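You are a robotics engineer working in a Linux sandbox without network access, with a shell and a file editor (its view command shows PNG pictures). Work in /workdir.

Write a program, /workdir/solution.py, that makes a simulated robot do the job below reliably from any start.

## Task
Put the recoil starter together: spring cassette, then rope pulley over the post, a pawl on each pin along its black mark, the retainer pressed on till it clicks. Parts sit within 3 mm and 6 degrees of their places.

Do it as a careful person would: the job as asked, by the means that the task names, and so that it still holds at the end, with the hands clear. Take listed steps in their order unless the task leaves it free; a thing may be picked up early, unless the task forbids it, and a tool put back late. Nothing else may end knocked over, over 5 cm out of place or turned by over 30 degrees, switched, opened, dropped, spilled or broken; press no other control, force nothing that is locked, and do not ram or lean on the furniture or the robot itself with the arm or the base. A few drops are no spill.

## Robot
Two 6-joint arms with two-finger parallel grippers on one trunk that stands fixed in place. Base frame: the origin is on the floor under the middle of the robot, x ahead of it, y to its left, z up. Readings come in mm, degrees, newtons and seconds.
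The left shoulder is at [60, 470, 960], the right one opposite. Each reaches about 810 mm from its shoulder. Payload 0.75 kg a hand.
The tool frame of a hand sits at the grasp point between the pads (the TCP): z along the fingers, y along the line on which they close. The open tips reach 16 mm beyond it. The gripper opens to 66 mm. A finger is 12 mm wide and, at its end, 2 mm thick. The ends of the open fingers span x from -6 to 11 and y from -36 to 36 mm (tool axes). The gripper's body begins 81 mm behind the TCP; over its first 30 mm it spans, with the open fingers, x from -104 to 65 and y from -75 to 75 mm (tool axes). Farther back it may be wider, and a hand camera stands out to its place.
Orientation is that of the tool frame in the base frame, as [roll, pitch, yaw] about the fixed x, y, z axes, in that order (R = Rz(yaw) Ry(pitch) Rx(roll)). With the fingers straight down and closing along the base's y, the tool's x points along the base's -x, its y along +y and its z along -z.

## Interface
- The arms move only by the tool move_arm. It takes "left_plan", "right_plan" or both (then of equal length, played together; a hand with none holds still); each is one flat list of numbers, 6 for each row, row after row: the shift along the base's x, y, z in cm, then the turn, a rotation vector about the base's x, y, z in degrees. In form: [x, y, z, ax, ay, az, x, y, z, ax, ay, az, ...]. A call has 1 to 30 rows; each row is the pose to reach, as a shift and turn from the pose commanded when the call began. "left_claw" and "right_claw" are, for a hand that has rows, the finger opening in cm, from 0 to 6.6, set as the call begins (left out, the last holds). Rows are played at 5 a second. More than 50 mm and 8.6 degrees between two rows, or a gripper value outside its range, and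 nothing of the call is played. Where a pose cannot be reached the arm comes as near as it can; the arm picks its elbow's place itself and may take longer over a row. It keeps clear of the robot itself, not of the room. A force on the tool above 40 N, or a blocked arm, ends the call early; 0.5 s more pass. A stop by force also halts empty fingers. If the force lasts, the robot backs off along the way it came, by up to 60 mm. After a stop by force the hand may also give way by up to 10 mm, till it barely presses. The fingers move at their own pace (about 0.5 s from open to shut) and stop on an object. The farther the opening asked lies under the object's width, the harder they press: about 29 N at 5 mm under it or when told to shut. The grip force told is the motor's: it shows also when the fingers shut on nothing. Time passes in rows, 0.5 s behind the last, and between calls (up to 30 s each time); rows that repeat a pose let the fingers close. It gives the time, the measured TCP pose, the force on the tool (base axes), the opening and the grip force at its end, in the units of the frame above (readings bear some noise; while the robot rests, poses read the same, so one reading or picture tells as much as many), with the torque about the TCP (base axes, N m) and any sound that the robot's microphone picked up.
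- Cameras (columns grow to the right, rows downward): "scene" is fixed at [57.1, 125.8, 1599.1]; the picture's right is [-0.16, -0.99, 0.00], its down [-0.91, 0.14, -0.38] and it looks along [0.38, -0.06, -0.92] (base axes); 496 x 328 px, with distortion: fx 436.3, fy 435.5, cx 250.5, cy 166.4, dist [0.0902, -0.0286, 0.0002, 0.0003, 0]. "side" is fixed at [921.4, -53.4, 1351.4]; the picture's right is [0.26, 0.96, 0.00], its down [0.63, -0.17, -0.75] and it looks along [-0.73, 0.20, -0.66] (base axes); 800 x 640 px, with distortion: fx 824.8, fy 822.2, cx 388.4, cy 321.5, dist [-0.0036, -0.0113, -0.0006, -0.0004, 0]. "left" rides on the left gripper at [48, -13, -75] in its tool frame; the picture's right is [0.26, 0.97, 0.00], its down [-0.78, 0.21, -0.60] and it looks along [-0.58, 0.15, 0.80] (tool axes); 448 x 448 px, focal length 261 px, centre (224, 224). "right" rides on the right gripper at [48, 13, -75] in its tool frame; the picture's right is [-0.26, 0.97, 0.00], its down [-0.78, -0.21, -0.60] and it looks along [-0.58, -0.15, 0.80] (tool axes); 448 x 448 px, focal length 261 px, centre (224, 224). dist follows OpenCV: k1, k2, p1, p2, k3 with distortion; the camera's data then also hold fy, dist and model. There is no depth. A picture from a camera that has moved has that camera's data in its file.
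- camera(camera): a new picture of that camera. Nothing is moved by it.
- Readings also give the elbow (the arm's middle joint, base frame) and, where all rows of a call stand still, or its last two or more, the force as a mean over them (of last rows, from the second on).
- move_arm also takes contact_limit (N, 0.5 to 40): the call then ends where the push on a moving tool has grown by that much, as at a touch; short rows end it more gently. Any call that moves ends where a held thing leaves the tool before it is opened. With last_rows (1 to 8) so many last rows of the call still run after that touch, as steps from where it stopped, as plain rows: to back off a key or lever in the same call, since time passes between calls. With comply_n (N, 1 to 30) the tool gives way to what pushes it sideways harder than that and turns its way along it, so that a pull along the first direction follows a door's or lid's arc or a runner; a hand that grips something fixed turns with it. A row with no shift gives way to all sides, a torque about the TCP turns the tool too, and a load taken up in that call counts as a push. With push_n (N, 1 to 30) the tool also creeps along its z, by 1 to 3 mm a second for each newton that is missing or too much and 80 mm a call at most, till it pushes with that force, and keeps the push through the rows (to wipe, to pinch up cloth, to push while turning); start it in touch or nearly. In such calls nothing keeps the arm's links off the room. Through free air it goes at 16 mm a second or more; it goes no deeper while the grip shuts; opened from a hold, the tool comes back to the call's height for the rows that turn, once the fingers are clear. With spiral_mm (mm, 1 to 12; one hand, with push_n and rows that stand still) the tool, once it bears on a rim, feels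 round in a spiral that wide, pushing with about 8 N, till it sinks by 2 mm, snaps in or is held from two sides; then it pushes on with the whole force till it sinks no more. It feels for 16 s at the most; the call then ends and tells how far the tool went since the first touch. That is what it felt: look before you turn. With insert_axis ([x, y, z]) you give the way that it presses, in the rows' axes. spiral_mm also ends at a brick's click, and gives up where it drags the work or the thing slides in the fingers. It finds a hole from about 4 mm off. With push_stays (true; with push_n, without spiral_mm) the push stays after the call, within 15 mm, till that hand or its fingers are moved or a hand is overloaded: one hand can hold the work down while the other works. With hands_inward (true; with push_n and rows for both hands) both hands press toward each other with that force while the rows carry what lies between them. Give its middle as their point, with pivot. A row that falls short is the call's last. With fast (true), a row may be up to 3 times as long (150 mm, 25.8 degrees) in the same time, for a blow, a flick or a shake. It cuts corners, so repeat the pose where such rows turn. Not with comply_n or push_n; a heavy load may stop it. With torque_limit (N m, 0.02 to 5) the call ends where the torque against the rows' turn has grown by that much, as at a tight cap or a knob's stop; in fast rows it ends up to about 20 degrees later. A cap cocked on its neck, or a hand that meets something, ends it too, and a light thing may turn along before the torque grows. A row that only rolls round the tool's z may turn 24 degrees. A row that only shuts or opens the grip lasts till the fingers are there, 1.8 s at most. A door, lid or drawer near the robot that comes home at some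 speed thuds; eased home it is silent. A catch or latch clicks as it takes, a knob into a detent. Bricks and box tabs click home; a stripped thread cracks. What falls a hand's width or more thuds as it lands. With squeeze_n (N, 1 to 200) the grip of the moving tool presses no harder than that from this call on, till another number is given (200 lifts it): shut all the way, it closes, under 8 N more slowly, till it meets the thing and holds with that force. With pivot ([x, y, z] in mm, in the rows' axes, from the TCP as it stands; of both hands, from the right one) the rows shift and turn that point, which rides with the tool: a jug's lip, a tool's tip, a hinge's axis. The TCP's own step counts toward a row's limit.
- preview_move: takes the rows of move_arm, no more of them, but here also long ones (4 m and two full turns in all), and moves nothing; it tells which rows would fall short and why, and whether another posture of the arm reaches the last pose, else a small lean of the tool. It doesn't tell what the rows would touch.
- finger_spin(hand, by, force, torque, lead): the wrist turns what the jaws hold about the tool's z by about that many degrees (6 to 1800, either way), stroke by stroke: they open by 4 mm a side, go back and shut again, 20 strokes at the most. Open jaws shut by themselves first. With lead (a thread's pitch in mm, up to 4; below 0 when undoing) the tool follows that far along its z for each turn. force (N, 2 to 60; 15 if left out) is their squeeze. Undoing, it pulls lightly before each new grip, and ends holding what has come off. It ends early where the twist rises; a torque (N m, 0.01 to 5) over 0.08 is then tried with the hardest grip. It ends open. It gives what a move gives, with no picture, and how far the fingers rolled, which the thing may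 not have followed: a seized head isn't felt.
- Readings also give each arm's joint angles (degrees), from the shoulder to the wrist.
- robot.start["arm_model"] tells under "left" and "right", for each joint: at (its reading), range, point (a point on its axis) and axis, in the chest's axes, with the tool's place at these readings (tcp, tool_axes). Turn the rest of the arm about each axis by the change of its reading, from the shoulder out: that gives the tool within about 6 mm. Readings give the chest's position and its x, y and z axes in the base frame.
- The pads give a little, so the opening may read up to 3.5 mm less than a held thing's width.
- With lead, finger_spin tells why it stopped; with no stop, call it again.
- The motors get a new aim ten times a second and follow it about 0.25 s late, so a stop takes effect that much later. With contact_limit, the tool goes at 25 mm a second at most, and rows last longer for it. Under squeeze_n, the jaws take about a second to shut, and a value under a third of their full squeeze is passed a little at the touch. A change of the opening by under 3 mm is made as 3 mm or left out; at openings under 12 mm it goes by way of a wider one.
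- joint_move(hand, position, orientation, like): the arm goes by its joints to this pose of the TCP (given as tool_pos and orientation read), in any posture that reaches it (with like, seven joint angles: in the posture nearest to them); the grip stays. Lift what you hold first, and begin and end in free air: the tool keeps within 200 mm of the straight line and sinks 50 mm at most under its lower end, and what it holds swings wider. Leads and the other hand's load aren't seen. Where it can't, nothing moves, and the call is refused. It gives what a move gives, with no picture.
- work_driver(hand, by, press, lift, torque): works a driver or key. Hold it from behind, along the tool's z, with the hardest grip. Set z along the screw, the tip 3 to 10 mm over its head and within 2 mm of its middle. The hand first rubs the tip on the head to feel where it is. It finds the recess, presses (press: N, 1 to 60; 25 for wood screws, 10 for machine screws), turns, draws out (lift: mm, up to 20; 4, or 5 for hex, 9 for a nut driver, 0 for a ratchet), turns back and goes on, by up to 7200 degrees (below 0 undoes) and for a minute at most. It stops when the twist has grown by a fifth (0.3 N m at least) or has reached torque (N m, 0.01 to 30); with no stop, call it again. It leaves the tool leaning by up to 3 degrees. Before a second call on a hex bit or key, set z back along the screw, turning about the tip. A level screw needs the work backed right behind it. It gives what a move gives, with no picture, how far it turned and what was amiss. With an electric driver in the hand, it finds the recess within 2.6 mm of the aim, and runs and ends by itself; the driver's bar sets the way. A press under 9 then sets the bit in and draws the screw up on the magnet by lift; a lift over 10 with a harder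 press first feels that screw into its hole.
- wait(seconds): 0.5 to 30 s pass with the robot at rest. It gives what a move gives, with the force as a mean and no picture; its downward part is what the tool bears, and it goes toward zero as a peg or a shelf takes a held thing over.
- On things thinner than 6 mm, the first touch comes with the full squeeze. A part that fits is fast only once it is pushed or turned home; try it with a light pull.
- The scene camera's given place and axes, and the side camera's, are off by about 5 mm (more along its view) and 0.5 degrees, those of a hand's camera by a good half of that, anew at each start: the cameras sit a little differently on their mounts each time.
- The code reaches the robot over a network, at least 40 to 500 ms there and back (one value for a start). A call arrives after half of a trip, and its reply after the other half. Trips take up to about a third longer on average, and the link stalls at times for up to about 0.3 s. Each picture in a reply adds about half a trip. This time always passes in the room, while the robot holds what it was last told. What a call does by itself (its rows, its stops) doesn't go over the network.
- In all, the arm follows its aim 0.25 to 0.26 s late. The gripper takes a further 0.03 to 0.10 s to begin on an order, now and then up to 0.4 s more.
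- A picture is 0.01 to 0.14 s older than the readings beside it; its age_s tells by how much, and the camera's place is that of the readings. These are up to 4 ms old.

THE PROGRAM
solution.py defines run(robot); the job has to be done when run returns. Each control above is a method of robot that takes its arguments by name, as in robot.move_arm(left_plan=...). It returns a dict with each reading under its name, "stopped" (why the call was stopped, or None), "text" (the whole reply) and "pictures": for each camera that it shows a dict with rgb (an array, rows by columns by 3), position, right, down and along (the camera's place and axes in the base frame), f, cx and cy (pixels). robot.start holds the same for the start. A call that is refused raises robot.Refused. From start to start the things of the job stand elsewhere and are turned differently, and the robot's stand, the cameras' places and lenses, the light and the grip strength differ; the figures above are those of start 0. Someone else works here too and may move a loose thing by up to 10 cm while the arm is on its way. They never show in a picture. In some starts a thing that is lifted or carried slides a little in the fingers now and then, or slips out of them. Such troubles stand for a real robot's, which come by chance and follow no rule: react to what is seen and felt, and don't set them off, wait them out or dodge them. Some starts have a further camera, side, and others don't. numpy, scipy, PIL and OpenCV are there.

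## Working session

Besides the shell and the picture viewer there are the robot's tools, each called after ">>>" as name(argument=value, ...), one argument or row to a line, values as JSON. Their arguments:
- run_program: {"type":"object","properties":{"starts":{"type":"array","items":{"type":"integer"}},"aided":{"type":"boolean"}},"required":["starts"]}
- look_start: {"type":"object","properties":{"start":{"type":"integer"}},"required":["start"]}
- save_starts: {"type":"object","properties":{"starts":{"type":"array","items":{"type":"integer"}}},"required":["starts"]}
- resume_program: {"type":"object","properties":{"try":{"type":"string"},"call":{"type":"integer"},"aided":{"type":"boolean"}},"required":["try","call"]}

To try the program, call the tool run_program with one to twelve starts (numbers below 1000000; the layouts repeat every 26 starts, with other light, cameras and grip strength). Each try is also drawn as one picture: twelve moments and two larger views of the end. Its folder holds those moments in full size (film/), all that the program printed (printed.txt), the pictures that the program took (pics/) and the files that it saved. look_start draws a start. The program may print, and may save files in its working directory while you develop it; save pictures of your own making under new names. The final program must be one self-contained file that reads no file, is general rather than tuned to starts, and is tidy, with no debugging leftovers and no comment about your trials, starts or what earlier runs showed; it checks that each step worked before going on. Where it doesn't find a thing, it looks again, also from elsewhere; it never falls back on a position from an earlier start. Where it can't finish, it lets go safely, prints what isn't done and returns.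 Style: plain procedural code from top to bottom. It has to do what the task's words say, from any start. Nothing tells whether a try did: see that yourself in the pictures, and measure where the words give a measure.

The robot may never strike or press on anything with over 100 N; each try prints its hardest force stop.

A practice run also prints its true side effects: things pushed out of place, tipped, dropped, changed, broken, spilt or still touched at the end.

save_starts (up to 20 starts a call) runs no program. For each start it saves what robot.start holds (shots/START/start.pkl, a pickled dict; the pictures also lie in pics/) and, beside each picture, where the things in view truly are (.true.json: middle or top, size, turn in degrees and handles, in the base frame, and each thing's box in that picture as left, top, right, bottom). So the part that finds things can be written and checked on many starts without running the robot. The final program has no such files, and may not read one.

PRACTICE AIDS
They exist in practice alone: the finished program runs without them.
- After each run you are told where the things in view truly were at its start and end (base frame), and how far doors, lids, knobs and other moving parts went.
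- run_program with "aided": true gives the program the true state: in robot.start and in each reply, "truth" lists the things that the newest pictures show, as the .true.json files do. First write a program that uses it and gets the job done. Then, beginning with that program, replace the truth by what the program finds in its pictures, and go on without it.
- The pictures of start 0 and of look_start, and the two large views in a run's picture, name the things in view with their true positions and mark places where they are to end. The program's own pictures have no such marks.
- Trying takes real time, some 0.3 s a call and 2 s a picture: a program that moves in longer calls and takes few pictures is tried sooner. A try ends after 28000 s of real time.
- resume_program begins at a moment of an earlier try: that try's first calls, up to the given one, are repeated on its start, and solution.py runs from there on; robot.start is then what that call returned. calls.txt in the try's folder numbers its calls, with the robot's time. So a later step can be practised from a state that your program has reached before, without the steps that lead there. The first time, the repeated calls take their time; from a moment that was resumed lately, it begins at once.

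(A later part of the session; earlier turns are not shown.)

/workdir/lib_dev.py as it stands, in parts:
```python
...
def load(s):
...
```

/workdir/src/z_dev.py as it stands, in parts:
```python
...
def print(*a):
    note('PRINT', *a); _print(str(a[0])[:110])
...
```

```bash
cd /workdir; cat v3.py v1.py dv.py t_p.py t_mv.py; head -c 3000 summary.txt; ls runs | tail -8
```

```text
from dv import *
L=log(sys.argv[1]); ims=[]
for i in [int(a) for a in sys.argv[2].split(',')]:
    name,side,p,tool,op,prior=L[i][:6]
    im=(255*(p.rgb[:,:,::-1]/255)**.8).astype(np.uint8).copy()
    cv2.putText(im,f'{i} {name} {op}',(5,15),0,.5,(0,255,255),1); ims.append(im)
mont(ims,'pics/m.png',3)
from dv import *
L=log(sys.argv[1]); idx=[int(a) for a in sys.argv[2].split(',')]
half=int(sys.argv[3]) if len(sys.argv)>3 else 70; z=int(sys.argv[4]) if len(sys.argv)>4 else 3
ims=[]
for i in idx:
    name,side,p,tool,op,prior=L[i][:6]; p=full(p)
    kind=name.split('_')[-1]
    c=project(p,tool,FINGERTIP)
    im=crop(p,[(kind,tool@prior)] if prior is not None else [],centre=c,half=half,z=z)
    cv2.putText(im,f'{i} {name} {op}',(5,15),0,.5,(0,255,255),1); ims.append(im)
mont(ims,'pics/m.png',4 if half*z<=180 else 3)
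import sys,pickle,cv2,numpy as np
import solution as s
from solution import *
from mont import mont
from builtins import print
np.set_printoptions(precision=2,suppress=True,linewidth=200)
def log(run):
    import glob
    L=pickle.load(open(glob.glob(f'runs/{run}*/log.pkl')[0],'rb'))
    return L
def full(p):
    r,g,b=cv2.split((p.rgb.astype(np.float32)/255)**2.2); p.channels=[(r+g+b)/3,r-(g+b)/2,r-2*b]; return p
def crop(p,items,centre=None,half=70,z=4,gam=.8):
    im=cv2.resize((255*(p.rgb[:,:,::-1]/255)**gam).astype(np.uint8),None,fx=z,fy=z,interpolation=cv2.INTER_CUBIC)
    for (kind,T),col in zip(items,[(0,255,0),(255,0,255),(255,255,0),(0,0,255)]):
        for u in edges_in_view(p,kind,T)[1]: cv2.circle(im,tuple(np.round(((u+.5)*z-.5)*16).astype(int)),16,col,-1,cv2.LINE_AA,4)
    c=project(p,items[0][1],[0,0,5]) if centre is None else centre
    x,y=np.clip(np.round(c).astype(int),half,448-half)
    return im[(y-half)*z:(y+half)*z,(x-half)*z:(x+half)*z].copy()
import pickle,numpy as np,sys,glob
from solution import *
from builtins import print
np.set_printoptions(precision=1,suppress=True,linewidth=220,sign=' ')
M=pickle.load(open(glob.glob(f'runs/{sys.argv[1]}*/moves.pkl')[0],'rb'))
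for k,(side,start,path,way,cmd,q,free) in enumerate(M):
    if len(path)>8:
        P=np.array([forward(side,p)[:3,3] for p in path])
        print(k,side,len(path),'from',forward(side,start)[:3,3],'to',P[-1],'got',forward(side,q)[:3,3],'box',P.min(0),P.max(0),'q',q)
import pickle,numpy as np,sys,glob
np.set_printoptions(precision=2,suppress=True,linewidth=220,sign=' ')
M=pickle.load(open(glob.glob(f'runs/{sys.argv[1]}*/moves.pkl')[0],'rb'))
for side,start,path,way,cmd,q,free in M[int(sys.argv[2]):int(sys.argv[3])]:
    f=lambda v:' '.join(f'{x:6.2f}' for x in v)
    print(side[0],int(free),len(path),'want',f((path[-1]-start)[:5]),'| way',' '.join('-0+'[int(w)+1] for w in way[:5]),'| got',f((q-start)[:5]),'| trail',f((cmd-q)[:5]))
print(q)
0 ['scene', 'right', 'left', 'side'] L [423.4, 299.4, 1035.3] [179.6, -1.0, 179.9] R [335.7, -108.0, 1021.0] [-179.0, -0.8, -179.7] chest [-0.0, -0.0, 960.0] scene [  57.1  125.8 1599.1] (328, 496, 3) 436
     starter housing [396.0, 106.0, 729.0] [128.0, 159.0, 55.0] -44.0 [702.0, 757.0]
     spring cassette [209.0, 95.0, 707.0] [56.0, 53.0, 10.0] 83.0 [702.0, 712.0]
     rope pulley [334.0, -50.0, 718.0] [78.0, 78.0, 32.0] -137.0 [702.0, 734.0]
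     starter pawl [357.0, 202.0, 706.0] [12.0, 27.0, 9.0] 88.0 [702.0, 711.0]
     starter pawl [516.0, 18.0, 706.0] [12.0, 27.0, 9.0] -47.0 [702.0, 711.0]
     retainer [391.0, 256.0, 709.0] [42.0, 40.0, 14.0] 139.0 [702.0, 716.0]
    other: [('fuel bottle cap', [389.0, 389.0], 896.0), ('fuel bottle', [389.0, 389.0], 892.0), ('funnel', [502.0, 304.0], 802.0), ('hose clips carton', [580.0, 148.0], 772.0), ('parts scale tare button', [558.0, 494.0], 0), ('measuring jug', [742.0, 361.0], 847.0)]
1 ['scene', 'right', 'left', 'side'] L [393.1, 140.9, 971.2] [179.1, -0.9, 179.8] R [381.0, -169.0, 960.6] [-179.1, -0.9, -179.8] chest [-0.0, 0.1, 960.3] scene [ 104.6 -199.3 1587.4] (328, 496, 3) 430
     starter housing [491.0, -20.0, 729.0] [128.0, 159.0, 55.0] -82.0 [702.0, 757.0]
     spring cassette [531.0, 141.0, 707.0] [56.0, 53.0, 10.0] 132.0 [702.0, 712.0]
     rope pulley [427.0, 139.0, 718.0] [78.0, 78.0, 32.0] 180.0 [702.0, 734.0]
     starter pawl [506.0, -179.0, 706.0] [12.0, 27.0, 9.0] 163.0 [702.0, 711.0]
     starter pawl [326.0, -109.0, 706.0] [12.0, 27.0, 9.0] -139.0 [702.0, 711.0]
     retainer [427.0, -149.0, 709.0] [42.0, 40.0, 14.0] 8.0 [702.0, 716.0]
    other: [('fuel bottle cap', [700.0, 150.0], 896.0), ('fuel bottle', [700.0, 150.0], 892.0), ('hose clips carton', [665.0, -155.0], 772.0), ('funnel', [720.0, 10.0], 802.0)]
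2 ['scene', 'right', 'left', 'side'] L [369.3, 195.0, 978.4] [179.1, -1.0, 179.9] R [449.8, -722.8, 927.9] [178.9, -1.6, 179.7] chest [0.1, -0.0, 959.8] scene [ 387.  -465.6 1830. ] (328, 496, 3) 438
     starter housing [426.0, 84.0, 729.0] [128.0, 159.0, 55.0] 118.0 [702.0, 757.0]
     spring cassette [486.0, 290.0, 707.0] [56.0, 53.0, 10.0] 56.0 [702.0, 712.0]
     rope pulley [569.0, 209.0, 718.0] [78.0, 78.0, 32.0] 179.0 [702.0, 734.0]
     starter pawl [584.0, 36.0, 706.0] [12.0, 27.0, 9.0] 159.0 [702.0, 711.0]
     starter pawl [506.0, -35.0, 706.0] [12.0, 27.0, 9.0] -57.0 [702.0, 711.0]
     retainer [520.0, -108.0, 709.0] [42.0, 40.0, 14.0] 59.0 [702.0, 716.0]
    other: [('fuel bottle cap', [530.0, 389.0], 896.0), ('fuel bottle', [530.0, 389.0], 892.0), ('funnel', [643.0, 304.0], 802.0), ('hose clips carton', [721.0, 148.0], 772.0)]
3 ['scene', 'right', 'left', 'side'] L [328.1, 132.0, 986.7] [178.9, -0.7, 179.9] R [357.5, -216.7, 1045.6] [-179.2, -0.7, -179.8] chest [0.0, 0.1, 959.9] scene [ 134.6 -122.1 1650.9] (328, 496, 3) 438
     starter housing [398.0, -92.0, 729.0] [128.0, 159.0, 55.0] -175.0 [702.0, 757.0]
     spring cassette [462.0, 54.0, 707.0] [56017_start3
018_start1
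018_start3
019_start1
020_start1
021_start55
021_start57
022_start1
```

```bash
cd /workdir; grep -vE '^(mount| survey| clutter|    z|view|  \[)' runs/021_start57/notes.txt | cut -c1-200 | tail -120; python v3.py 021_start57 53,54,55,56,57,58
```

```text
  MARKS 1 [-7.29 -3.43]
  pawl on pin 0.86 [ 0.23 -0.54  0.03 -0.08  0.03 44.61]
  housing q 0.88 [-0.57  0.47 -0.   -0.08  0.1   0.16]
  pawl on pin 0.91 [ 0.15 -0.04 -0.19  0.01 -0.   -0.4 ]
  pawl on pin 0.88 [-0.06  0.01  0.02 -0.23  0.03 -0.42]
  by pawl [1.19 0.53]
  pulley q 0.77 [-0.17  0.18  0.64 -0.28 -0.08 -1.68]
  by pawl [1.87 1.49]
  pulley off [ 0.53 -0.28] [array([-0.01, -0.32]), array([-0.09, -0.17])]
  MARKS 2 [43.34 -4.71]
  housing q 0.89 [ 0.74 -1.3   0.53 -0.17  0.07 -0.09]
  pawl on pin 0.98 [-0.28  0.05 -0.34  0.28  0.1   0.81]
  pawl on pin 0.0 [ 0. -0.  0.  0.  0. -0.]
  by pawl [-0.16]
  pulley q 0.93 [-0.02  0.    0.72  0.24 -0.08 -1.16]
  pulley off [ 0.58 -0.35] [array([ 0.27, -0.45])]
  housing q 0.86 [-0.1  -1.15 -0.24 -0.1   0.05  0.02]
  pawl on pin 1.0 [ 0.21 -0.05 -0.05 -0.06 -0.01 -0.23]
  pawl on pin 0.0 [-0.  0.  0.  0.  0. -0.]
  by pawl [1.69]
  pulley q 0.92 [ 0.16 -0.11  0.59  0.26  0.12 -1.79]
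  pulley off [ 0.6  -0.11] [array([ 0.3 , -0.47])]
  housing q 0.86 [ 0.82 -1.41  0.59 -0.17 -0.02 -0.01]
  pawl on pin 0.92 [-0.51  0.74 -0.31  0.06  0.13 -4.05]
  pawl on pin 0.0 [-0.  0.  0.  0.  0. -0.]
  by pawl [-1.43]
  pulley q 0.9 [0.3  1.05 0.73 0.37 0.17 2.85]
  pulley off [-0.43 -0.37] [array([-0.01, -0.71])]
  pinch at [ 0.1   0.27 -1.26 -0.18 -0.87 -0.07]
  housing q 0.81 [  7.86 -11.99  -0.91  -0.08   0.25   2.94]
  pawl on pin 0.82 [ 2.54 -3.18 -0.21  0.    0.01 13.55]
  pawl on pin 1.0 [ 3.43  0.7   0.13 -0.21 -0.   -2.56]
  by pawl [13.07 11.26]
  pulley q 0.75 [-0.29 -0.04  0.68 -0.21  0.17 -1.09]
  by pawl [1.22 1.05]
  pulley off [ 0.13 -0.55] [array([-0.08, -0.48]), array([0.01, 0.17])]
  MARKS 2 [ 41.22 -19.49]
  housing q 0.81 [-2.2  17.47 -0.49 -0.2   0.36  1.75]
  pawl on pin 0.91 [ 0.76 -0.51 -0.37  0.12 -0.28  0.72]
  pawl on pin 0.91 [-0.83 -0.72 -0.3  -0.21 -0.07 -0.5 ]
  by pawl [ 1.04 -1.66]
  pulley q 0.85 [-0.22  0.34  0.54  0.16 -0.28 -0.43]
  by pawl [0.78 0.1 ]
  pulley off [ 0.33 -0.33] [array([ 0.01, -0.45]), array([-0.11, -0.04])]
  housing q 0.73 [ 0.66 20.15  0.02 -0.06  0.33  1.53]
  pawl on pin 0.95 [ 0.22 -0.13 -0.08  0.04 -0.14 -0.22]
  pawl on pin 0.87 [-0.71 -0.72 -0.31 -0.24  0.14  0.93]
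  by pawl [ 0.64 -1.18]
  pulley q 0.77 [-0.15  0.56  0.54  0.14 -0.28  0.1 ]
  by pawl [ 0.42 -0.61]
  pulley off [ 0.34 -0.18] [array([ 0.05, -0.53]), array([-0.18, -0.12])]
  housing q 0.74 [-1.27 10.73  0.18 -0.09  0.4  -0.19]
  pawl on pin 0.88 [ 1.15 -0.09 -0.33  0.17 -0.08 -1.5 ]
  pawl on pin 0.68 [ 0.54 -0.89 -0.01 -0.03 -0.09  2.91]
  by pawl [0.57 0.9 ]
  pulley q 0.8 [ 0.16  0.94  0.53  0.18 -0.29 -0.05]
  by pawl [ 0.21 -0.1 ]
  pulley off [-0.08  0.08] [array([-0.04, -0.44]), array([-0.17, -0.57])]
  pinch at [ 24.99   1.8  -25.75  -0.44  -0.03  -0.06]
  housing q 0.9 [ -1.81 -10.55  -1.14  -0.19   0.13   0.93]
  pawl on pin 0.97 [  0.38  -0.32  -0.23  -0.     0.16 -21.36]
  pawl on pin 0.95 [ 2.03  0.83  0.13 -0.08  0.02  3.1 ]
  by pawl [1.14 6.47]
  pulley q 0.88 [ 0.11  0.87  0.29 -0.17 -0.08  0.45]
  by pawl [-0.82 -0.12]
  pulley off [-0.67 -0.34] [array([-0.23, -0.57]), array([0.12, 0.09])]
  MARKS 2 [ 14.89 -17.01]
  housing q 0.84 [  0.67 -17.82   2.2   -0.24  -0.13  -1.34]
  pawl on pin 1.0 [-0.23 -0.17  0.24  0.09  0.    0.27]
  pawl on pin 0.95 [ 0.29  0.41 -0.43  0.34 -0.11  0.32]
  by pawl [-0.84  1.19]
  pulley q 0.77 [-0.1   0.08  0.88  0.12  0.27  0.38]
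  by pawl [-0.98  0.17]
  pulley off [-0.57 -0.59] [array([-0.33, -0.7 ]), array([0.19, 0.09])]
  housing q 0.87 [ 0.94 -0.46  0.06 -0.14 -0.15 -0.04]
  pawl on pin 1.0 [ 0.11  0.09  0.08  0.17 -0.08 -0.  ]
  pawl on pin 1.0 [-0.    0.11 -0.54  0.56 -0.15  0.12]
  by pawl [-0.4   0.36]
  pulley q 0.77 [ 0.1  -0.08  0.81 -0.03  0.3   0.55]
  by pawl [-0.99 -0.11]
  pulley off [-0.57 -0.57] [array([-0.28, -0.65]), array([0.14, 0.04])]
  housing q 0.82 [-0.19  0.03 -0.38 -0.07 -0.08  0.04]
  pawl on pin 1.0 [ 0.03  0.12 -0.04  0.08 -0.1  -0.1 ]
  pawl on pin 1.0 [ 0.01  0.   -0.35  0.54 -0.17  0.03]
  by pawl [-0.57  0.27]
  pulley q 0.79 [ 0.2  -0.11  0.7   0.1   0.15  0.47]
  by pawl [-1.25  0.33]
  pulley off [-0.56 -0.44] [array([-0.37, -0.58]), array([ 0.23, -0.04])]
  pinch at [-0.54  0.21  1.41 -0.42 -0.01  0.32]
  housing q 0.84 [-0.78  0.94 -0.46  0.01  0.04  0.06]
  pawl on pin 0.88 [ 0.08  0.09  0.12  0.02 -0.05 -0.26]
  pawl on pin 0.96 [-0.99  0.19 -0.53  0.14  0.1  20.15]
  by pawl [-0.53 -1.63]
  pulley q 0.86 [ 0.13  0.21  0.48 -0.43  0.43  2.71]
  by pawl [-1.52 -3.93]
  pulley off [-0.76 -0.52] [array([ 0.22, -0.78]), array([-0.31,  0.22])]
  MARKS 2 [15.89  4.7 ]
PRINT Trouble: no free way for the left arm.
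INSTALL retainer call 415
  housing q 0.84 [ 0.01 -0.09 -0.06 -0.05  0.03 -0.  ]
  pawl on pin 0.93 [-0.02  0.21  0.29 -0.03 -0.05 -0.23]
  pawl on pin 0.97 [-0.25  0.33 -0.39  0.22  0.15 -0.12]
  by pawl [ 1.22 -1.63]
  pulley q 0.84 [ 0.26  0.15  0.84 -0.1   0.39  3.26]
  by pawl [-2.28 -4.23]
  pulley off [-0.72 -0.38] [array([ 0.13, -0.82]), array([-0.22,  0.34])]
  MARKS 2 [15.85  4.77]
PRINT Trouble: no free way for the left arm.
INSTALL retainer call 420
  housing q 0.81 [-0.06  0.02  0.03 -0.05  0.11 -0.  ]
  pawl on pin 0.9 [ 0.    0.15  0.23 -0.09 -0.02  0.17]
  pawl on pin 0.97 [-0.14  0.2  -0.47  0.24  0.05 -0.07]
  by pawl [ 1.06 -0.84]
  pulley q 0.81 [ 0.03  0.2   0.62 -0.26  0.41  2.86]
  by pawl [-1.7  -4.02]
  pulley off [-0.72 -0.47] [array([ 0.2 , -0.77]), array([-0.3 ,  0.24])]
  MARKS 2 [15.92  4.59]
PRINT Trouble: no free way for the left arm.
PRINT Not done: retainer
real 1093.98 cpu 26.22
```

View /workdir/pics/m.png

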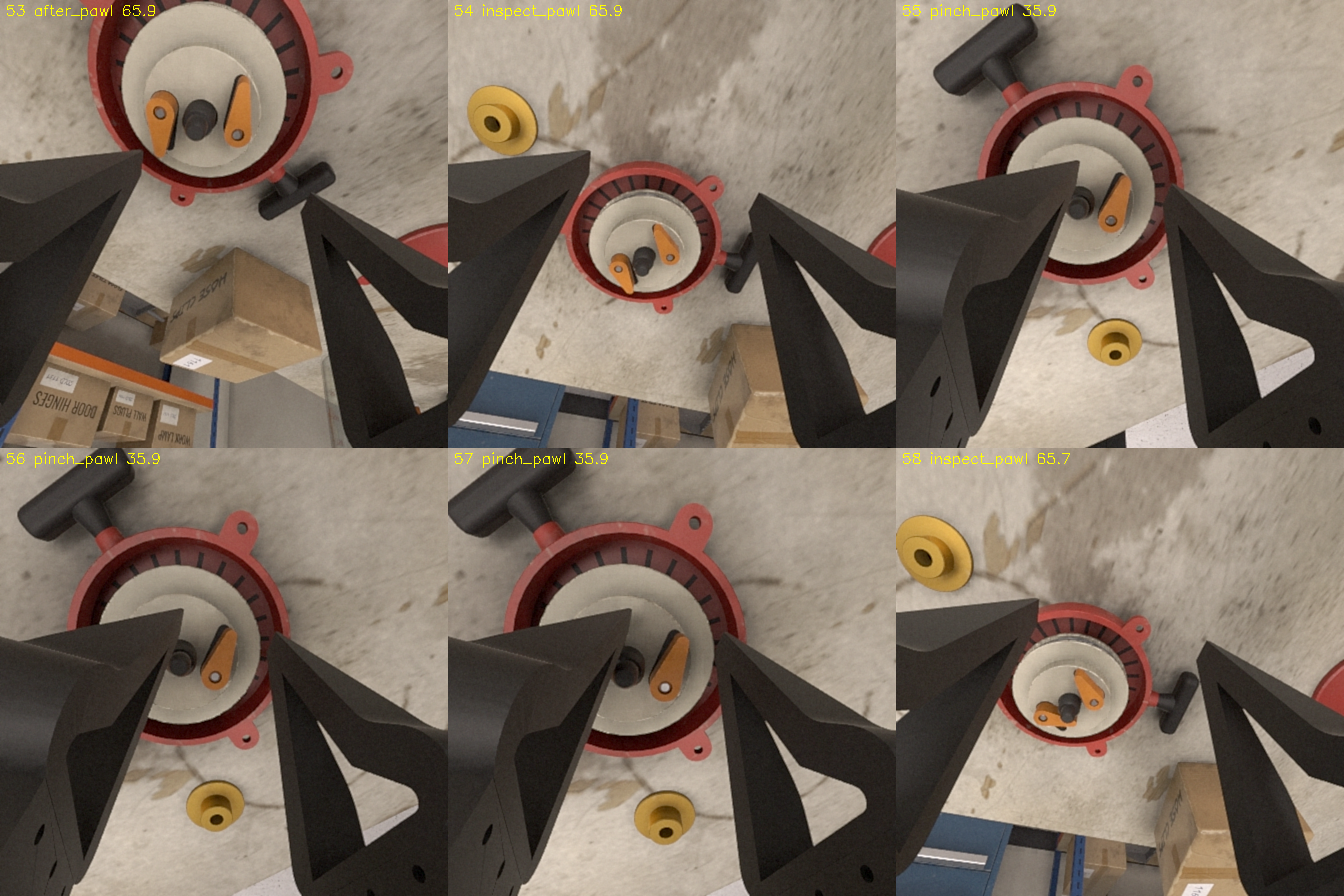

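```bash
cd /workdir; grep -vE '^(mount| survey| clutter|view)' runs/021_start57/notes.txt | cut -c1-200 | awk '/\[44 /,/\[56 /'; python v3.py 021_start57 47,48,49,50,51,52
```

```text
  [44 held_pawl t=454.1]
  held 0.7 [ 0.66  0.78  0.56  0.88 -0.35  0.02] loose 0.76 [ 0.97  0.85  2.59 -0.39 -1.05  0.26]
    z 4.5 [-0.85  2.04  5.18] [5.1, 9.8, -3.0] 10.7
    z 1.5 [-0.21  2.51  3.67] [4.2, 8.9, -3.4] 10.7
    z -1.5 [-0.65  3.25  0.71] [-3.0, -4.7, 2.9] 10.7
    z -4.5 [-0.35  4.43 -0.01] [2.4, 3.8, 2.5] 10.7
  [45 open_pawl t=471.1]
  [46 see_pawl t=505.5]
  sight pawl [360. 110.] 1.0 [367.8  113.45 699.38] -138.59
PLAN pawl 1.73 left tilt 5 w 10.5 seat [17.  0.] [-51.07  44.96  89.46  10.1   44.65 -87.31]
  [47 over_pawl t=513.9]
  over 0.81 [-0.34 -1.82 -0.35 -0.15 -0.14 -0.16] 0.02
  [48 over_pawl t=517.8]
  over 0.83 [ 0.38 -0.15  0.14  0.09 -0.01 -0.02] 0.16
    z 0.24 [ 1.34 -0.3   1.08] [-1.7, 2.4, 1.8] 42.0
    z -0.83 [ 0.49  1.   -1.62] [-2.8, 5.5, 4.5] 42.0
  grip at [-0.49 -1.    1.62 -0.18  0.26  0.31]
  width 10.7
  [49 held_pawl t=531.4]
  held 0.9 [-0.21 -0.65  0.33 -0.23  0.03 -1.02] loose 0.93 [ 0.21 -0.64  0.8  -0.3  -0.65 -0.97]
  [50 aim_pawl t=535.5]
  held 0.96 [-0.1  -0.63  0.33 -0.12  0.06 -1.3 ] loose 0.96 [ 0.06 -0.71  0.54 -0.77 -0.13 -0.98]
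  housing q 0.8 [-0.93  0.12 -0.13  0.16 -0.    0.06]
  pawl on pin 0.84 [ 0.2  -0.16 -0.47 -0.17 -0.04 -0.41]
  by pawl [0.9]
  pulley q 0.78 [ 0.02  0.14  0.62 -0.09 -0.02 -1.04]
  pulley off [ 0.34 -0.65] [array([ 0.13, -0.63])]
  [51 aim_pawl t=545.0]
  held 0.96 [-0.1  -0.66  0.31 -0.16 -0.08 -1.18] loose 1.0 [ 0.01 -0.79  0.5  -1.2   0.03 -0.67]
  housing q 0.82 [ 0.31 -0.1  -0.27 -0.    0.01 -0.11]
  pawl on pin 0.81 [ 0.27 -0.19 -0.5  -0.15 -0.05  0.17]
  by pawl [0.9]
  pulley q 0.79 [-0.01  0.35  0.8  -0.03 -0.1  -0.9 ]
  pulley off [ 0.36 -0.71] [array([ 0.17, -0.61])]
  lined [  0.04  -0.58 -13.09  -0.11  -0.21  -0.22]
    z 10.07 [ 1.21  0.02 11.72] [8.0, -5.2, 0.3] 10.7
    z 7.07 [0.21 0.59 6.81] [8.1, -7.2, -2.1] 10.7
    z 4.07 [-1.01  1.56  1.82] [7.7, -6.2, -3.1] 10.7
    z 1.75 [0.47 0.72 0.87] [7.3, -7.2, -2.6] 10.7
    z 0.38 [0.13 0.82 0.99] [-2.3, 2.4, -1.6] 10.7
    z -1.11 [0.9  0.19 1.07] [7.0, -4.8, 0.0] 10.7
    z -2.68 [ 1.1   0.79 -0.14] [9.4, -6.7, 1.8] 10.7
  LOWERED pawl -0.14
  [52 open_pawl t=557.4]
  [53 after_pawl t=562.5]
  housing q 0.85 [ 0.64 -1.77 -0.07  0.04  0.06  1.93]
  pawl on pin 0.79 [ 0.22  1.75 -0.38 -0.15  0.05 -2.16]
  by pawl [0.48]
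  pulley q 0.88 [ 1.58  0.18  0.67 -0.67 -0.06  0.13]
  pulley off [-0.63  0.49] [array([ 0.13, -0.28])]
  CHECK pawl 0.78 [-0.53 -0.56 -0.34 -0.04  0.32  0.21]
INSTALL retainer call 285
  [54 inspect_pawl t=566.9]
  housing q 0.79 [ 1.46 -0.49  0.52 -0.03 -0.18 -0.  ]
  pawl on pin 0.9 [ 0.04 -0.03 -0.02 -0.13  0.17 -0.41]
  pawl on pin 0.99 [ 0.04 -0.01  0.03 -0.17  0.05 -0.08]
  by pawl [ 0.8  -0.86]
  pulley q 0.75 [ 0.14 -0.06  0.72 -0.44  0.27 -0.41]
  by pawl [0.34 0.47]
  pulley off [-0.45  0.72] [array([-0.09, -0.34]), array([-0.08, -0.46])]
  MARKS 2 [-7.77 -2.15]
  [55 pinch_pawl t=579.3]
  housing q 0.9 [-0.59 -0.89  0.04 -0.13  0.05 -0.14]
  pawl on pin 0.8 [-0.3  -0.03 -0.33 -0.11  0.07  0.7 ]
  pawl on pin 0.0 [ 0.  0.  0.  0.  0. -0.]
  by pawl [-0.74]
  pulley q 0.89 [-0.11 -0.06  0.73  0.31 -0.    0.77]
  pulley off [-0.37  0.63] [array([-0.3 , -0.16])]
  [56 pinch_pawl t=584.7]
```

View /workdir/pics/m.png

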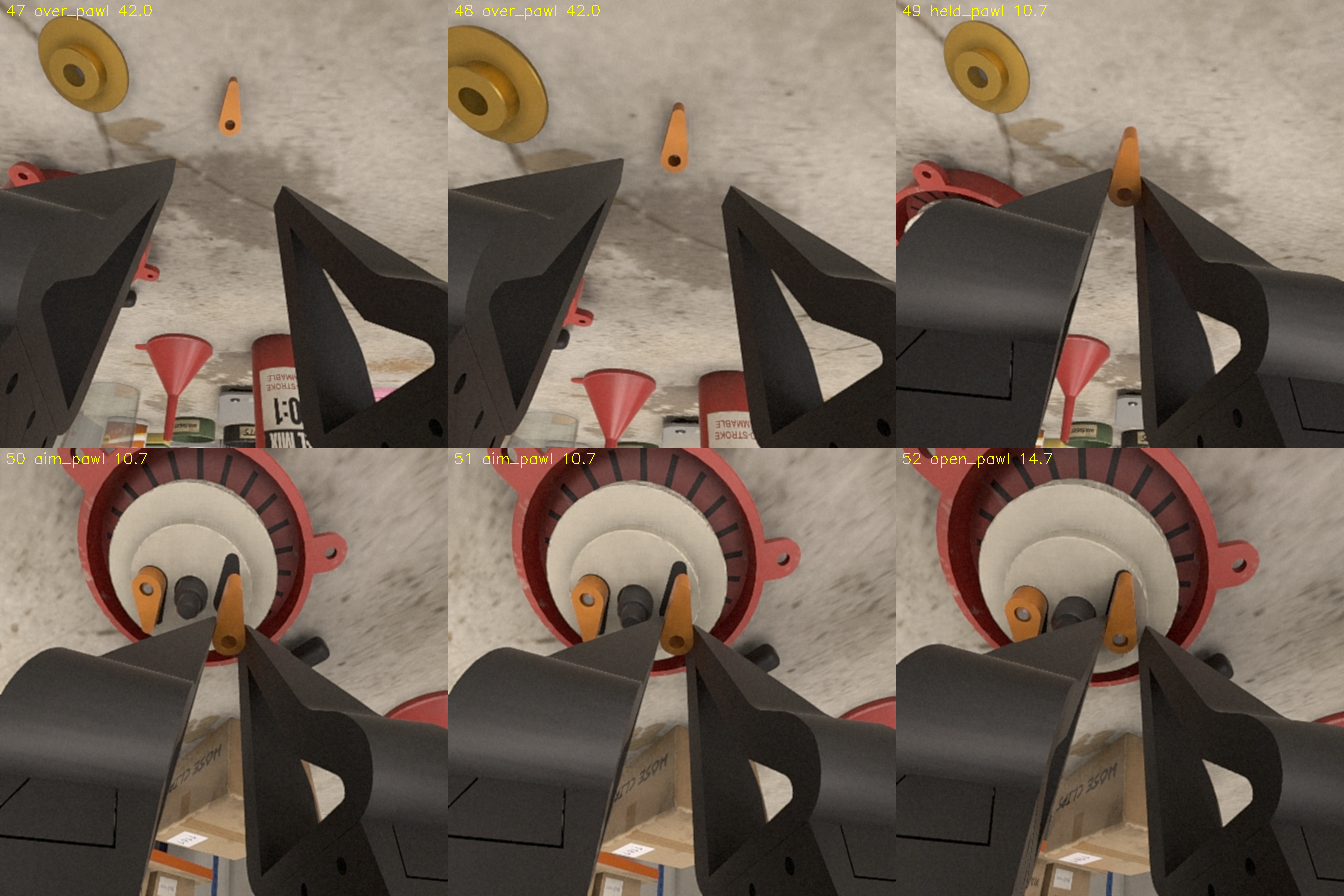

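```bash
cd /workdir; grep -vE '^(mount| survey| clutter|view)' runs/021_start57/notes.txt | cut -c1-200 | awk '/INSTALL pawl/,/\[43 /' | head -150
```

```text
INSTALL pawl call 117
  [20 see_pawl t=219.4]
  sight pawl [542. -36.] 0.88 [540.58 -35.79 698.95] -23.62
 direct inf relay 7.01 easiest 0.99
PLAN pawl 7.01 right tilt 30 w 10.5 relay [460.   0.] [ 47.94  65.21  52.72 -28.27  41.41  56.8 ]
  [21 cal t=241.2]
  housing q 0.82 [-2.03  5.94 -1.73 -0.99 -1.28  3.09]
  [22 cal t=245.8]
  housing q 0.78 [-1.59  0.46  1.8   0.42  0.48  0.  ]
  [23 cal t=251.9]
  housing q 0.8 [ 1.54  1.01 -0.63 -0.12 -1.16 -0.36]
  [24 cal t=256.5]
  housing q 0.82 [-0.04 -0.08  0.33  0.02  0.08  0.06]
  [25 over_pawl t=263.7]
  over 1.0 [ 4.35 20.19 -0.77 -0.15  0.14  2.31] 0.59
  [26 over_pawl t=267.4]
  over 0.94 [ 0.03 -0.39  0.29  0.03  0.21  0.04] 0.87
    z 0.0 [1.41 2.21 3.01] [4.7, 7.0, -1.4] 42.0
    z -3.0 [2.28 2.75 3.46] [4.8, 4.4, 0.3] 42.0
  grip at [-2.28 -2.75 -3.46 -0.82  1.03 -0.46]
  width 10.9
  [27 held_pawl t=281.0]
  held 0.18 [ 0.42 -0.29  0.17  0.01 -0.08  1.48] loose 0.97 [ 3.4   1.11  3.27 -2.44 -0.2   4.41]
    z 4.22 [0.9  1.59 5.92] [4.9, 7.5, -1.4] 10.7
    z 1.22 [ 0.59 -0.98  1.75] [-2.8, -5.5, 3.9] 10.7
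    z -1.78 [ 0.61  1.76 -1.15] [-1.5, -2.2, 3.6] 10.7
    z -4.62 [ 1.15  2.3  -1.53] [-0.9, -1.5, 4.6] 10.7
    z -7.09 [ 1.29  2.41 -1.82] [-6.0, -7.7, 10.5] 10.7
  [28 open_pawl t=296.5]
  [29 see_pawl t=324.2]
  sight pawl [454.  -8.] 1.0 [450.74  -9.54 699.28] -1.41
PLAN pawl 3.83 left tilt 20 w 10.5 seat [-17.   0.] [-55.31  63.59  52.3   20.74  50.18 -53.48]
  [30 over_pawl t=330.7]
  over 1.0 [ 0.17  0.39 -0.05 -0.01  0.13  0.06] 0.21
  [31 over_pawl t=334.4]
  over 1.0 [ 0.15 -0.52  1.07  0.   -0.15 -0.05] 1.29
    z 0.0 [ 1.05 -0.76  2.05] [4.3, -6.5, -1.0] 42.0
    z -2.05 [ 1.14 -1.07  2.05] [-1.8, 3.2, 2.0] 42.0
  grip at [-1.14  1.07 -2.05  0.23  0.09 -0.06]
  width 10.7
  [32 held_pawl t=346.8]
  held 0.7 [-0.35  0.56  0.13  0.24  0.44  0.41] loose 1.0 [ -0.69   0.69   0.45   1.2    0.53 -12.54]
  [33 aim_pawl t=350.3]
  held 1.0 [ 0.1   0.02 -0.13 -0.19  0.33 -0.28] loose 1.0 [ 0.1  -0.05 -0.14 -0.68  0.39 -0.26]
  housing q 0.87 [  3.19 -16.8    1.48  -0.04   0.11  -1.18]
  by pawl []
  pulley q 0.86 [-0.2   0.34  0.53 -0.15 -0.29 -0.02]
  pulley off [ 0.79 -0.1 ] []
  [34 aim_pawl t=360.4]
  held 0.89 [ 0.19  0.01 -0.13 -0.09  0.02 -0.04] loose 0.88 [ 0.62  0.03 -0.5  -0.63 -0.27 -0.12]
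  housing q 0.84 [ 0.29 -0.37  0.33 -0.01  0.02 -0.03]
  by pawl []
  pulley q 0.84 [-0.05  0.24  0.5  -0.06 -0.19  0.15]
  pulley off [0.79 0.01] []
  lined [ -0.35  -0.2  -11.8   -0.14   0.67  -0.12]
    z 8.96 [ 1.06 -0.97 11.57] [4.7, -3.6, -0.8] 10.7
    z 5.96 [ 1.44 -2.33  9.49] [-1.1, 0.8, 5.7] 10.7
    z 2.96 [ 1.8  -2.65  9.39] [-5.7, 5.2, 8.4] 10.7
    z -0.04 [ 2.49 -3.06  9.39] [-6.7, 5.7, 10.4] 10.7
  LOWERED pawl 9.39
  [35 aim_pawl t=367.8]
  held 0.91 [ 0.17 -0.   -0.12 -0.07  0.09 -0.21] loose 0.88 [ 0.3   0.   -0.24 -0.22  0.02 -0.23]
  housing q 0.85 [-0.22 -0.05  0.12  0.02  0.13  0.1 ]
  by pawl []
  pulley q 0.83 [-0.07  0.37  0.45  0.08 -0.31  0.31]
  pulley off [ 0.73 -0.01] []
  [36 aim_pawl t=373.2]
  held 0.84 [ 0.35  0.04 -0.26 -0.15  0.08 -0.14] loose 0.86 [ 0.81  0.05 -0.67 -0.83 -0.22 -0.19]
  housing q 0.87 [ 0.03  0.28  0.11  0.03  0.04 -0.06]
  by pawl []
  pulley q 0.86 [-0.06  0.26  0.41  0.1  -0.36 -0.01]
  pulley off [ 0.78 -0.02] []
  lined [ -0.29   0.34 -13.15   0.24   0.02  -0.16]
    z 10.28 [ 0.33 -1.3  12.1 ] [5.5, -4.6, 0.0] 10.7
    z 7.28 [ 1.64 -1.48 10.97] [4.4, -2.5, 0.6] 10.7
    z 4.28 [ 1.18 -1.8   9.  ] [-2.2, 1.5, 5.6] 10.7
    z 1.28 [ 1.57 -2.07  8.98] [-5.1, 5.3, 9.0] 10.7
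  LOWERED pawl 8.98
  [37 aim_pawl t=380.5]
  held 0.89 [ 0.15 -0.02 -0.11 -0.21  0.22 -0.14] loose 0.89 [ 0.13 -0.1  -0.1  -0.8   0.26 -0.12]
  housing q 0.86 [ 0.12 -0.03 -0.65  0.04  0.04  0.  ]
  by pawl []
  pulley q 0.85 [-0.04  0.3   0.5   0.02 -0.32  0.09]
  pulley off [0.78 0.02] []
  [38 aim_pawl t=386.9]
  held 0.88 [ 0.29  0.08 -0.25 -0.09  0.15 -0.22] loose 0.88 [ 0.49  0.08 -0.42 -0.38  0.03 -0.23]
  housing q 0.88 [ 0.18 -0.21  0.46  0.05  0.1   0.02]
  by pawl []
  pulley q 0.83 [-0.08  0.35  0.53 -0.01 -0.24 -0.02]
  pulley off [0.74 0.06] []
  lined [ -0.34  -0.18 -13.68  -0.34   0.14  -0.13]
    z 10.79 [ 0.68 -0.6  13.01] [4.0, -4.0, -0.4] 10.7
    z 7.79 [-0.87 -0.37  8.48] [4.2, -5.5, -1.1] 10.7
    z 4.79 [-0.72  0.98  2.95] [-5.8, 6.1, 2.3] 10.7
    z 1.79 [ 0.1  -0.34  2.97] [4.7, -5.6, -0.7] 10.7
    z -1.21 [-0.53  0.68  0.27] [-6.0, 7.2, 5.0] 10.7
    z -2.21 [ 0.21 -0.52  0.05] [7.2, -6.3, 2.1] 10.7
  LOWERED pawl 0.05
  [39 open_pawl t=398.1]
  [40 after_pawl t=403.0]
  housing q 0.85 [-1.42  0.92 -0.18 -0.04  0.14  0.65]
  by pawl []
  pulley q 0.75 [-0.48  1.02  0.52 -0.11 -0.29  0.68]
  pulley off [ 0.28 -0.67] []
  CHECK pawl 0.94 [ 0.43 -0.58 -0.31 -0.25 -0.09 -2.87]
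INSTALL pawl call 214
  [41 see_pawl t=424.2]
  sight pawl [554. -90.] 0.99 [564.12 -90.01 698.17] 158.16
 direct inf relay 5.65 easiest 1.0
PLAN pawl 5.65 right tilt -30 w 10.5 relay [380. 120.] [  45.43   65.92   52.    -34.26   50.74 -105.93]
  [42 over_pawl t=436.6]
  over 0.75 [-2.69 -0.33 -0.46 -0.13 -0.05  0.07] 0.12
  [43 over_pawl t=440.4]
```

```bash
cd /workdir; python - <<'E'
import pickle
s=pickle.load(open('shots/0/start.pkl','rb'))
for k,v in s['arm_model']['left'].items(): print(k,v)
E
python t_p.py 021_start57 | tail -40 | cut -c1-220; cat src/x_exp5.py
```

```text
at [25.1, 8.93, 0.0, 83.35, 0.08, 88.81, 24.92]
range [[-175.0, 175.0], [-104.0, 70.0], [0.0, 0.0], [2.0, 178.0], [-175.0, 175.0], [-105.0, 126.0], [-175.0, 175.0]]
point [[60.0, 470.0, -48.0], [60.0, 470.0, 0.0], [60.0, 470.0, 0.0], [155.5, 425.3, 287.1], [336.4, 340.5, 279.2], [426.9, 298.1, 275.2], [425.0, 298.8, 170.5]]
axis [[0.0, 0.0, -1.0], [0.4242, 0.9056, 0.0], [0.0, 0.0, 0.0], [0.4242, 0.9056, 0.0], [-0.9049, 0.4238, 0.0398], [0.4241, 0.9056, -0.0014], [0.0178, -0.0067, 0.9998]]
slides [False, False, False, False, False, False, False]
tcp [423.4, 299.5, 75.5]
tool_axes [[-0.9999, 0.0022, 0.017], [0.0023, 1.0, 0.0067], [-0.017, 0.0067, -0.9998]]
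84 right 10 from [535.4 -42.6 776. ] to [547.7 -25.1 741.6] got [546.3 -26.3 741.9] box [536.2 -41.4 741.6] [547.7 -25.1 774.5] q [ 47.9  66.6  44.9 -25.6  47.5  48.9]
89 right 12 from [549.4 -22.8 719.5] to [549.3 -22.9 784.2] got [551.6 -20.  784.7] box [549.3 -22.9 720.6] [549.4 -22.8 784.2] q [ 47.8  62.9  44.2 -24.   49.7  46. ]
91 right 11 from [455.8  -8.7 788.7] to [455.6  -6.6 730.2] got [455.2  -8.2 729.5] box [455.6  -8.7 730.2] [455.8  -6.6 787.5] q [ 56.7  58.5  64.6 -35.1  41.9  72.7]
97 right 11 from [457.4  -3.5 720.4] to [457.2  -3.7 779.9] got [458.2  -3.1 781.3] box [457.2  -3.7 721.6] [457.4  -3.5 779.9] q [ 56.8  52.2  67.  -34.9  42.9  72.3]
98 right 45 from [458.2  -2.5 782.5] to [ 374.5 -581.8 1080.3] got [ 383.5 -581.8 1085.8] box [ 374.5 -581.8  785.4] [ 458.1   -2.6 1080.3] q [-19.1  -3.4  89.1   0.1  93.9 -21.5]
99 left 43 from [  378.8   589.7  1088.2] to [ 434.8   51.6  786.5] got [ 431.7   53.8  783. ] box [ 378.9   51.6  786.5] [  434.8   587.9  1089. ] q [-49.4  53.7  57.2   3.4  69.   -0.3]
100 left 14 from [ 432.7   52.5  783. ] to [456.3  -6.  788.1] got [458.9  -6.  786.9] box [432.7  -6.  784.2] [ 456.3   52.5  788.1] q [-55.3  56.8  53.5  20.2  55.3 -51.8]
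101 left 10 from [458.9  -6.  786.9] to [456.3  -6.2 748.2] got [455.1  -5.4 748.7] box [456.3  -6.2 748.2] [458.7  -6.  785.1] q [-55.3  60.5  53.6  20.3  52.2 -52.9]
105 left 12 from [459.   -8.9 727.2] to [459.3  -8.1 790.1] got [459.9  -7.9 788.8] box [459.   -8.9 728.3] [459.3  -8.1 790.1] q [-55.1  56.8  52.9  19.5  55.3 -51.5]
106 left 9 from [459.9  -7.9 788.8] to [ 525.7   96.6  791. ] got [ 525.7   96.3  795.4] box [459.9  -7.9 790. ] [ 525.7   96.6  791.3] q [-43.9  49.8  65.7  20.9  49.4 -54.4]
137 left 42 from [ 513.    81.8  788.8] to [  376.5   590.1  1081.4] got [  376.9   587.4  1088.8] box [ 376.5   82.   791.7] [  512.8   590.1  1085. ] q [19.3 -4.3 89.6  1.7 94.2 19. ]
138 right 40 from [ 383.5 -581.8 1085.8] to [ 508.6 -136.4  783.2] got [ 503.5 -141.1  780.9] box [ 383.8 -579.9  783.2] [ 508.6 -136.4 1086.2] q [37.2 54.1 56.8 -1.8 70.8 -1.3]
139 right 37 from [ 505.3 -139.7  781. ] to [553.5 -93.  778.8] got [553.2 -95.4 774.9] box [ 483.8 -156.1  778.8] [553.5 -93.  782.4] q [  44.6   58.7   53.6  -29.    55.7 -111.6]
140 right 10 from [553.2 -95.4 774.9] to [556.2 -93.7 739. ] got [555.4 -93.5 739.6] box [553.4 -95.3 739. ] [556.2 -93.7 773.3] q [  45.2   62.9   53.2  -33.1   52.  -108.4]
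145 right 12 from [558.6 -91.6 717.5] to [558.4 -91.8 781.5] got [559.7 -90.7 778.3] box [558.4 -91.8 718.6] [558.6 -91.6 781.5] q [  45.4   59.1   53.5  -33.4   54.2 -108.1]
146 right 19 from [559.7 -90.7 778.3] to [ 374.3  108.2  778.7] got [ 371.9  104.1  778.2] box [374.3 -90.7 778.7] [ 559.7  108.2  781.1] q [  63.6   57.6   55.3  -10.9   40.2 -161.9]
147 right 11 from [ 371.9  104.1  778.2] to [ 374.2  108.3  722.7] got [ 373.6  107.9  722.3] box [ 371.9  104.2  722.7] [ 374.2  108.3  777.1] q [  63.4   64.6   52.8  -10.7   34.8 -162.6]
152 right 11 from [ 373.3  114.8  715.4] to [ 373.4  114.7  773.7] got [ 372.9  118.6  776. ] box [ 373.3  114.7  716.6] [ 373.4  114.8  773.7] q [  63.4   57.6   57.7   -8.7   31.4 -164.6]
153 right 77 from [ 373.3  116.9  776.4] to [ 374.5 -581.8 1080.3] got [ 378.6 -594.5 1081.2] box [ 340.7 -581.8  779. ] [  405.3   116.7  1081.3] q [-18.3  -3.9  90.7  -5.3  92.3 -17. ]
154 left 40 from [  376.9   587.4  1088.8] to [ 348.7  172.9  785.7] got [ 346.2  173.4  787.2] box [ 348.4  172.9  785.7] [  376.7   585.4  1089.3] q [-47.4  33.5  96.7   3.2  59.2  -0. ]
155 left 24 from [ 345.7  173.7  786. ] to [ 377.   118.3  785.8] got [ 377.6  119.4  782.7] box [ 345.5  118.1  785.8] [ 377.   173.2  787.1] q [-51.4  37.4  89.9  10.8  52.1 -87.3]
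156 left 10 from [ 377.6  119.4  782.7] to [ 375.7  119.3  745.8] got [ 375.7  120.   744.8] box [ 375.7  119.3  745.8] [ 377.5  119.5  781. ] q [-51.1  41.7  90.5  10.3  47.  -87.6]
161 left 12 from [ 375.4  119.3  720.2] to [ 375.9  120.2  784.2] got [ 377.1  119.6  787. ] box [ 375.4  119.3  721.3] [ 375.9  120.2  784.2] q [-51.   36.6  90.4   9.5  51.8 -85.9]
162 left 12 from [ 377.1  119.6  787. ] to [ 526.8  117.8  787.3] got [ 526.   119.9  779.6] box [ 379.7  117.8  787. ] [ 526.8  119.6  787.3] q [-38.3  56.   53.5   4.4  65.4 -28.5]
177 left 12 from [ 531.5  116.4  791.9] to [ 473.6  140.6  804.2] got [ 472.2  141.3  804.8] box [ 473.6  116.4  798.5] [ 531.5  140.6  805.1] q [-39.5  53.   54.7   2.5  82.1  -1. ]
178 left 39 from [ 471.9  141.3  804.2] to [ 529.3   82.1  785.1] got [ 528.3   82.   781.7] box [ 471.8   82.1  785.1] [ 529.5  153.4  807.6] q [-45.1  56.5  54.6  20.1  57.7 126.3]
187 left 39 from [ 527.6   81.5  782.7] to [ 473.6  139.3  804.2] got [ 476.6  140.7  799.4] box [ 473.4   81.6  788.8] [ 527.8  151.2  807.5] q [-39.8  52.4  57.    4.1  78.3  -1.6]
188 left 16 from [ 476.6  140.7  799.4] to [ 460.6   90.2  803. ] got [ 459.4   90.6  806.9] box [ 460.6   90.2  801.9] [ 476.6  140.7  804.4] q [-42.1  55.4  49.3  -4.   81.1 -51.6]
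189 left 48 from [ 459.9   88.8  807. ] to [ 527.2   72.7  785.3] got [ 526.6   73.4  781.8] box [ 442.6   72.7  785.3] [ 527.2  129.3  812.6] q [-48.1  61.7  45.3  26.6  66.6 104.1]
207 left 35 from [ 519.3   63.3  780.2] to [ 471.8  126.   804.3] got [ 471.8  122.6  802.8] box [ 468.9   63.4  787.3] [ 519.3  132.1  808.4] q [-41.6  54.3  52.5   3.9  81.1  -2. ]
208 left 40 from [ 471.8  122.6  802.8] to [  376.5   590.1  1081.4] got [  375.8   588.1  1081.9] box [ 376.5  123.   805.5] [  471.4   590.1  1082.1] q [18.8 -3.9 90.4  2.9 93.9 17.7]
209 right 45 from [ 380.9 -597.1 1082.2] to [ 521.1   49.7  779.6] got [ 516.6   42.7  772.3] box [ 381.4 -595.4  779.6] [  521.1    49.7  1082.2] q [ 52.9  60.9  56.1 -37.6  26.9  47.9]
210 right 10 from [ 516.6   42.7  772.3] to [ 530.8   65.2  764.8] got [ 533.4   65.3  768.9] box [ 517.    43.2  764.8] [ 530.8   65.2  772.1] q [ 52.6  68.   43.1 -31.5  29.3  39.9]
214 right 11 from [ 532.    64.1  765.3] to [ 543.5   81.3  753.5] got [ 535.7   69.8  764.3] box [ 532.2   64.4  753.5] [ 543.5   81.3  765.1] q [ 52.1  70.1  39.1 -25.7  30.5  33.4]
223 right 12 from [ 529.4   70.4  753.7] to [ 543.6   84.5  754.4] got [ 521.2   66.3  753.6] box [ 529.7   70.8  753.6] [ 543.6   84.9  754.4] q [ 52.2  67.2  47.3 -25.7  24.8  32.6]
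233 right 16 from [ 514.2   73.2  779. ] to [439.1 -15.8 840.9] got [ 426.6    9.5  855.7] box [439.1 -15.8 784.8] [ 514.2   73.2  840.9] q [50.8 51.1 48.7  6.  69.7 -9.8]
234 right 40 from [ 426.6    9.5  855.7] to [ 374.5 -581.8 1080.3] got [ 402.6 -600.7 1109.7] box [ 374.5 -581.8  858.9] [  426.1     8.8  1080.3] q [-20.6   2.9  77.   -0.6 101.1 -22.8]
235 left 57 from [  377.6   590.4  1082.9] to [ 506.   106.7  783.5] got [ 503.3  104.5  780.3] box [ 377.6  106.7  783.5] [  506.    589.7  1085.4] q [-43.7  56.6  52.8  13.   69.1 104.4]
257 left 33 from [ 497.5   92.5  784.1] to [ 480.5  128.4  804.3] got [ 483.3  129.7  802.2] box [ 480.5   92.6  789.6] [ 497.9  131.2  806.3] q [-40.2  55.7  49.8   3.8  82.5  -1.4]
260 left 40 from [ 481.2  128.8  803.9] to [  376.5   590.1  1081.4] got [  378.1   588.7  1088.7] box [ 376.5  129.2  806.6] [  480.7   590.1  1081.9] q [18.9 -3.6 88.8  2.7 94.9 18.1]

BENCH_HEIGHT = 702.0
def prepare(raw): return SimpleNamespace(camera=np.eye(4))
def note(*a): pass
note.moves = []
def run(robot):
    np.set_printoptions(precision=1, suppress=True, linewidth=200)
    out = open('exp.txt', 'w')
    arm = new_arm(robot, 'right')
    def show(tag):
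        r = arm.reply
        out.write(f"--- {tag}: cmd {backward('right', arm.command)} {arm.command[:3,3]} q {arm.joints} {tool_of(arm)[:3,3]} stopped={r['stopped']} keys={[k for k in r if not k.startswith(('left','right'))]}\n")
        out.write('\n'.join(l for l in r['text'].split('\n') if not l.startswith(('left', 'right', 'chest'))) + '\n'); out.flush()
    def js(q, n):
        a = backward('right', arm.command)
        send(arm, [forward('right', a + (np.array(q) - a) * (k + 1) / n) for k in range(n)])
    js((30, 20, 60, 0, 100, 0), 25); show('base')
    js((30, 20, 60, 0, 135, 0), 10); show('pitch 135')
    js((30, 20, 60, 0, 100, 0), 10); show('back')
    js((30, 20, 60, 0, 135, 0), 10); js((20, 20, 60, 0, 100, 0), 10); show('through')
    a = arm.command
    send(arm, [pose((15 * k, 5 * k, 0)) @ a for k in range(1, 15)]); show('far')
    send(arm, [pose((15 * k, 5 * k, 0)) @ a for k in range(14, -1, -1)]); show('back')
    send(arm, [pose((15 * k, 5 * k, 0)) @ a for k in list(range(1, 15)) + list(range(14, -1, -1))]); show('there and back')
    js((51.4, 41.4, 57.1, -7.9, 96.3, -25.5), 25); show('pre')
    for q in [(51.4, 36.4, 50.3, -8.1, 108.1, -26.5), (51.4, 36.2, 38.1, -8.5, 120.4, -27.6), (51.4, 38.1, 29.9, -8.9, 126.7, -28.3), (50.3, 32.9, 39.2, -8.1, 122.4, -26.3), (46.8, 22.8, 55.7, -6.6, 115, -22)]:
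        js(q, 3); show(str(q))
    r = arm.reply
    arm.reply = robot.joint_move(hand='right', position=[400, -300, 1000], orientation=[180, 0, 180]); take_reading(arm, arm.reply); show('joint_move')
    send(arm, [arm.command] * 2); show('still')
```

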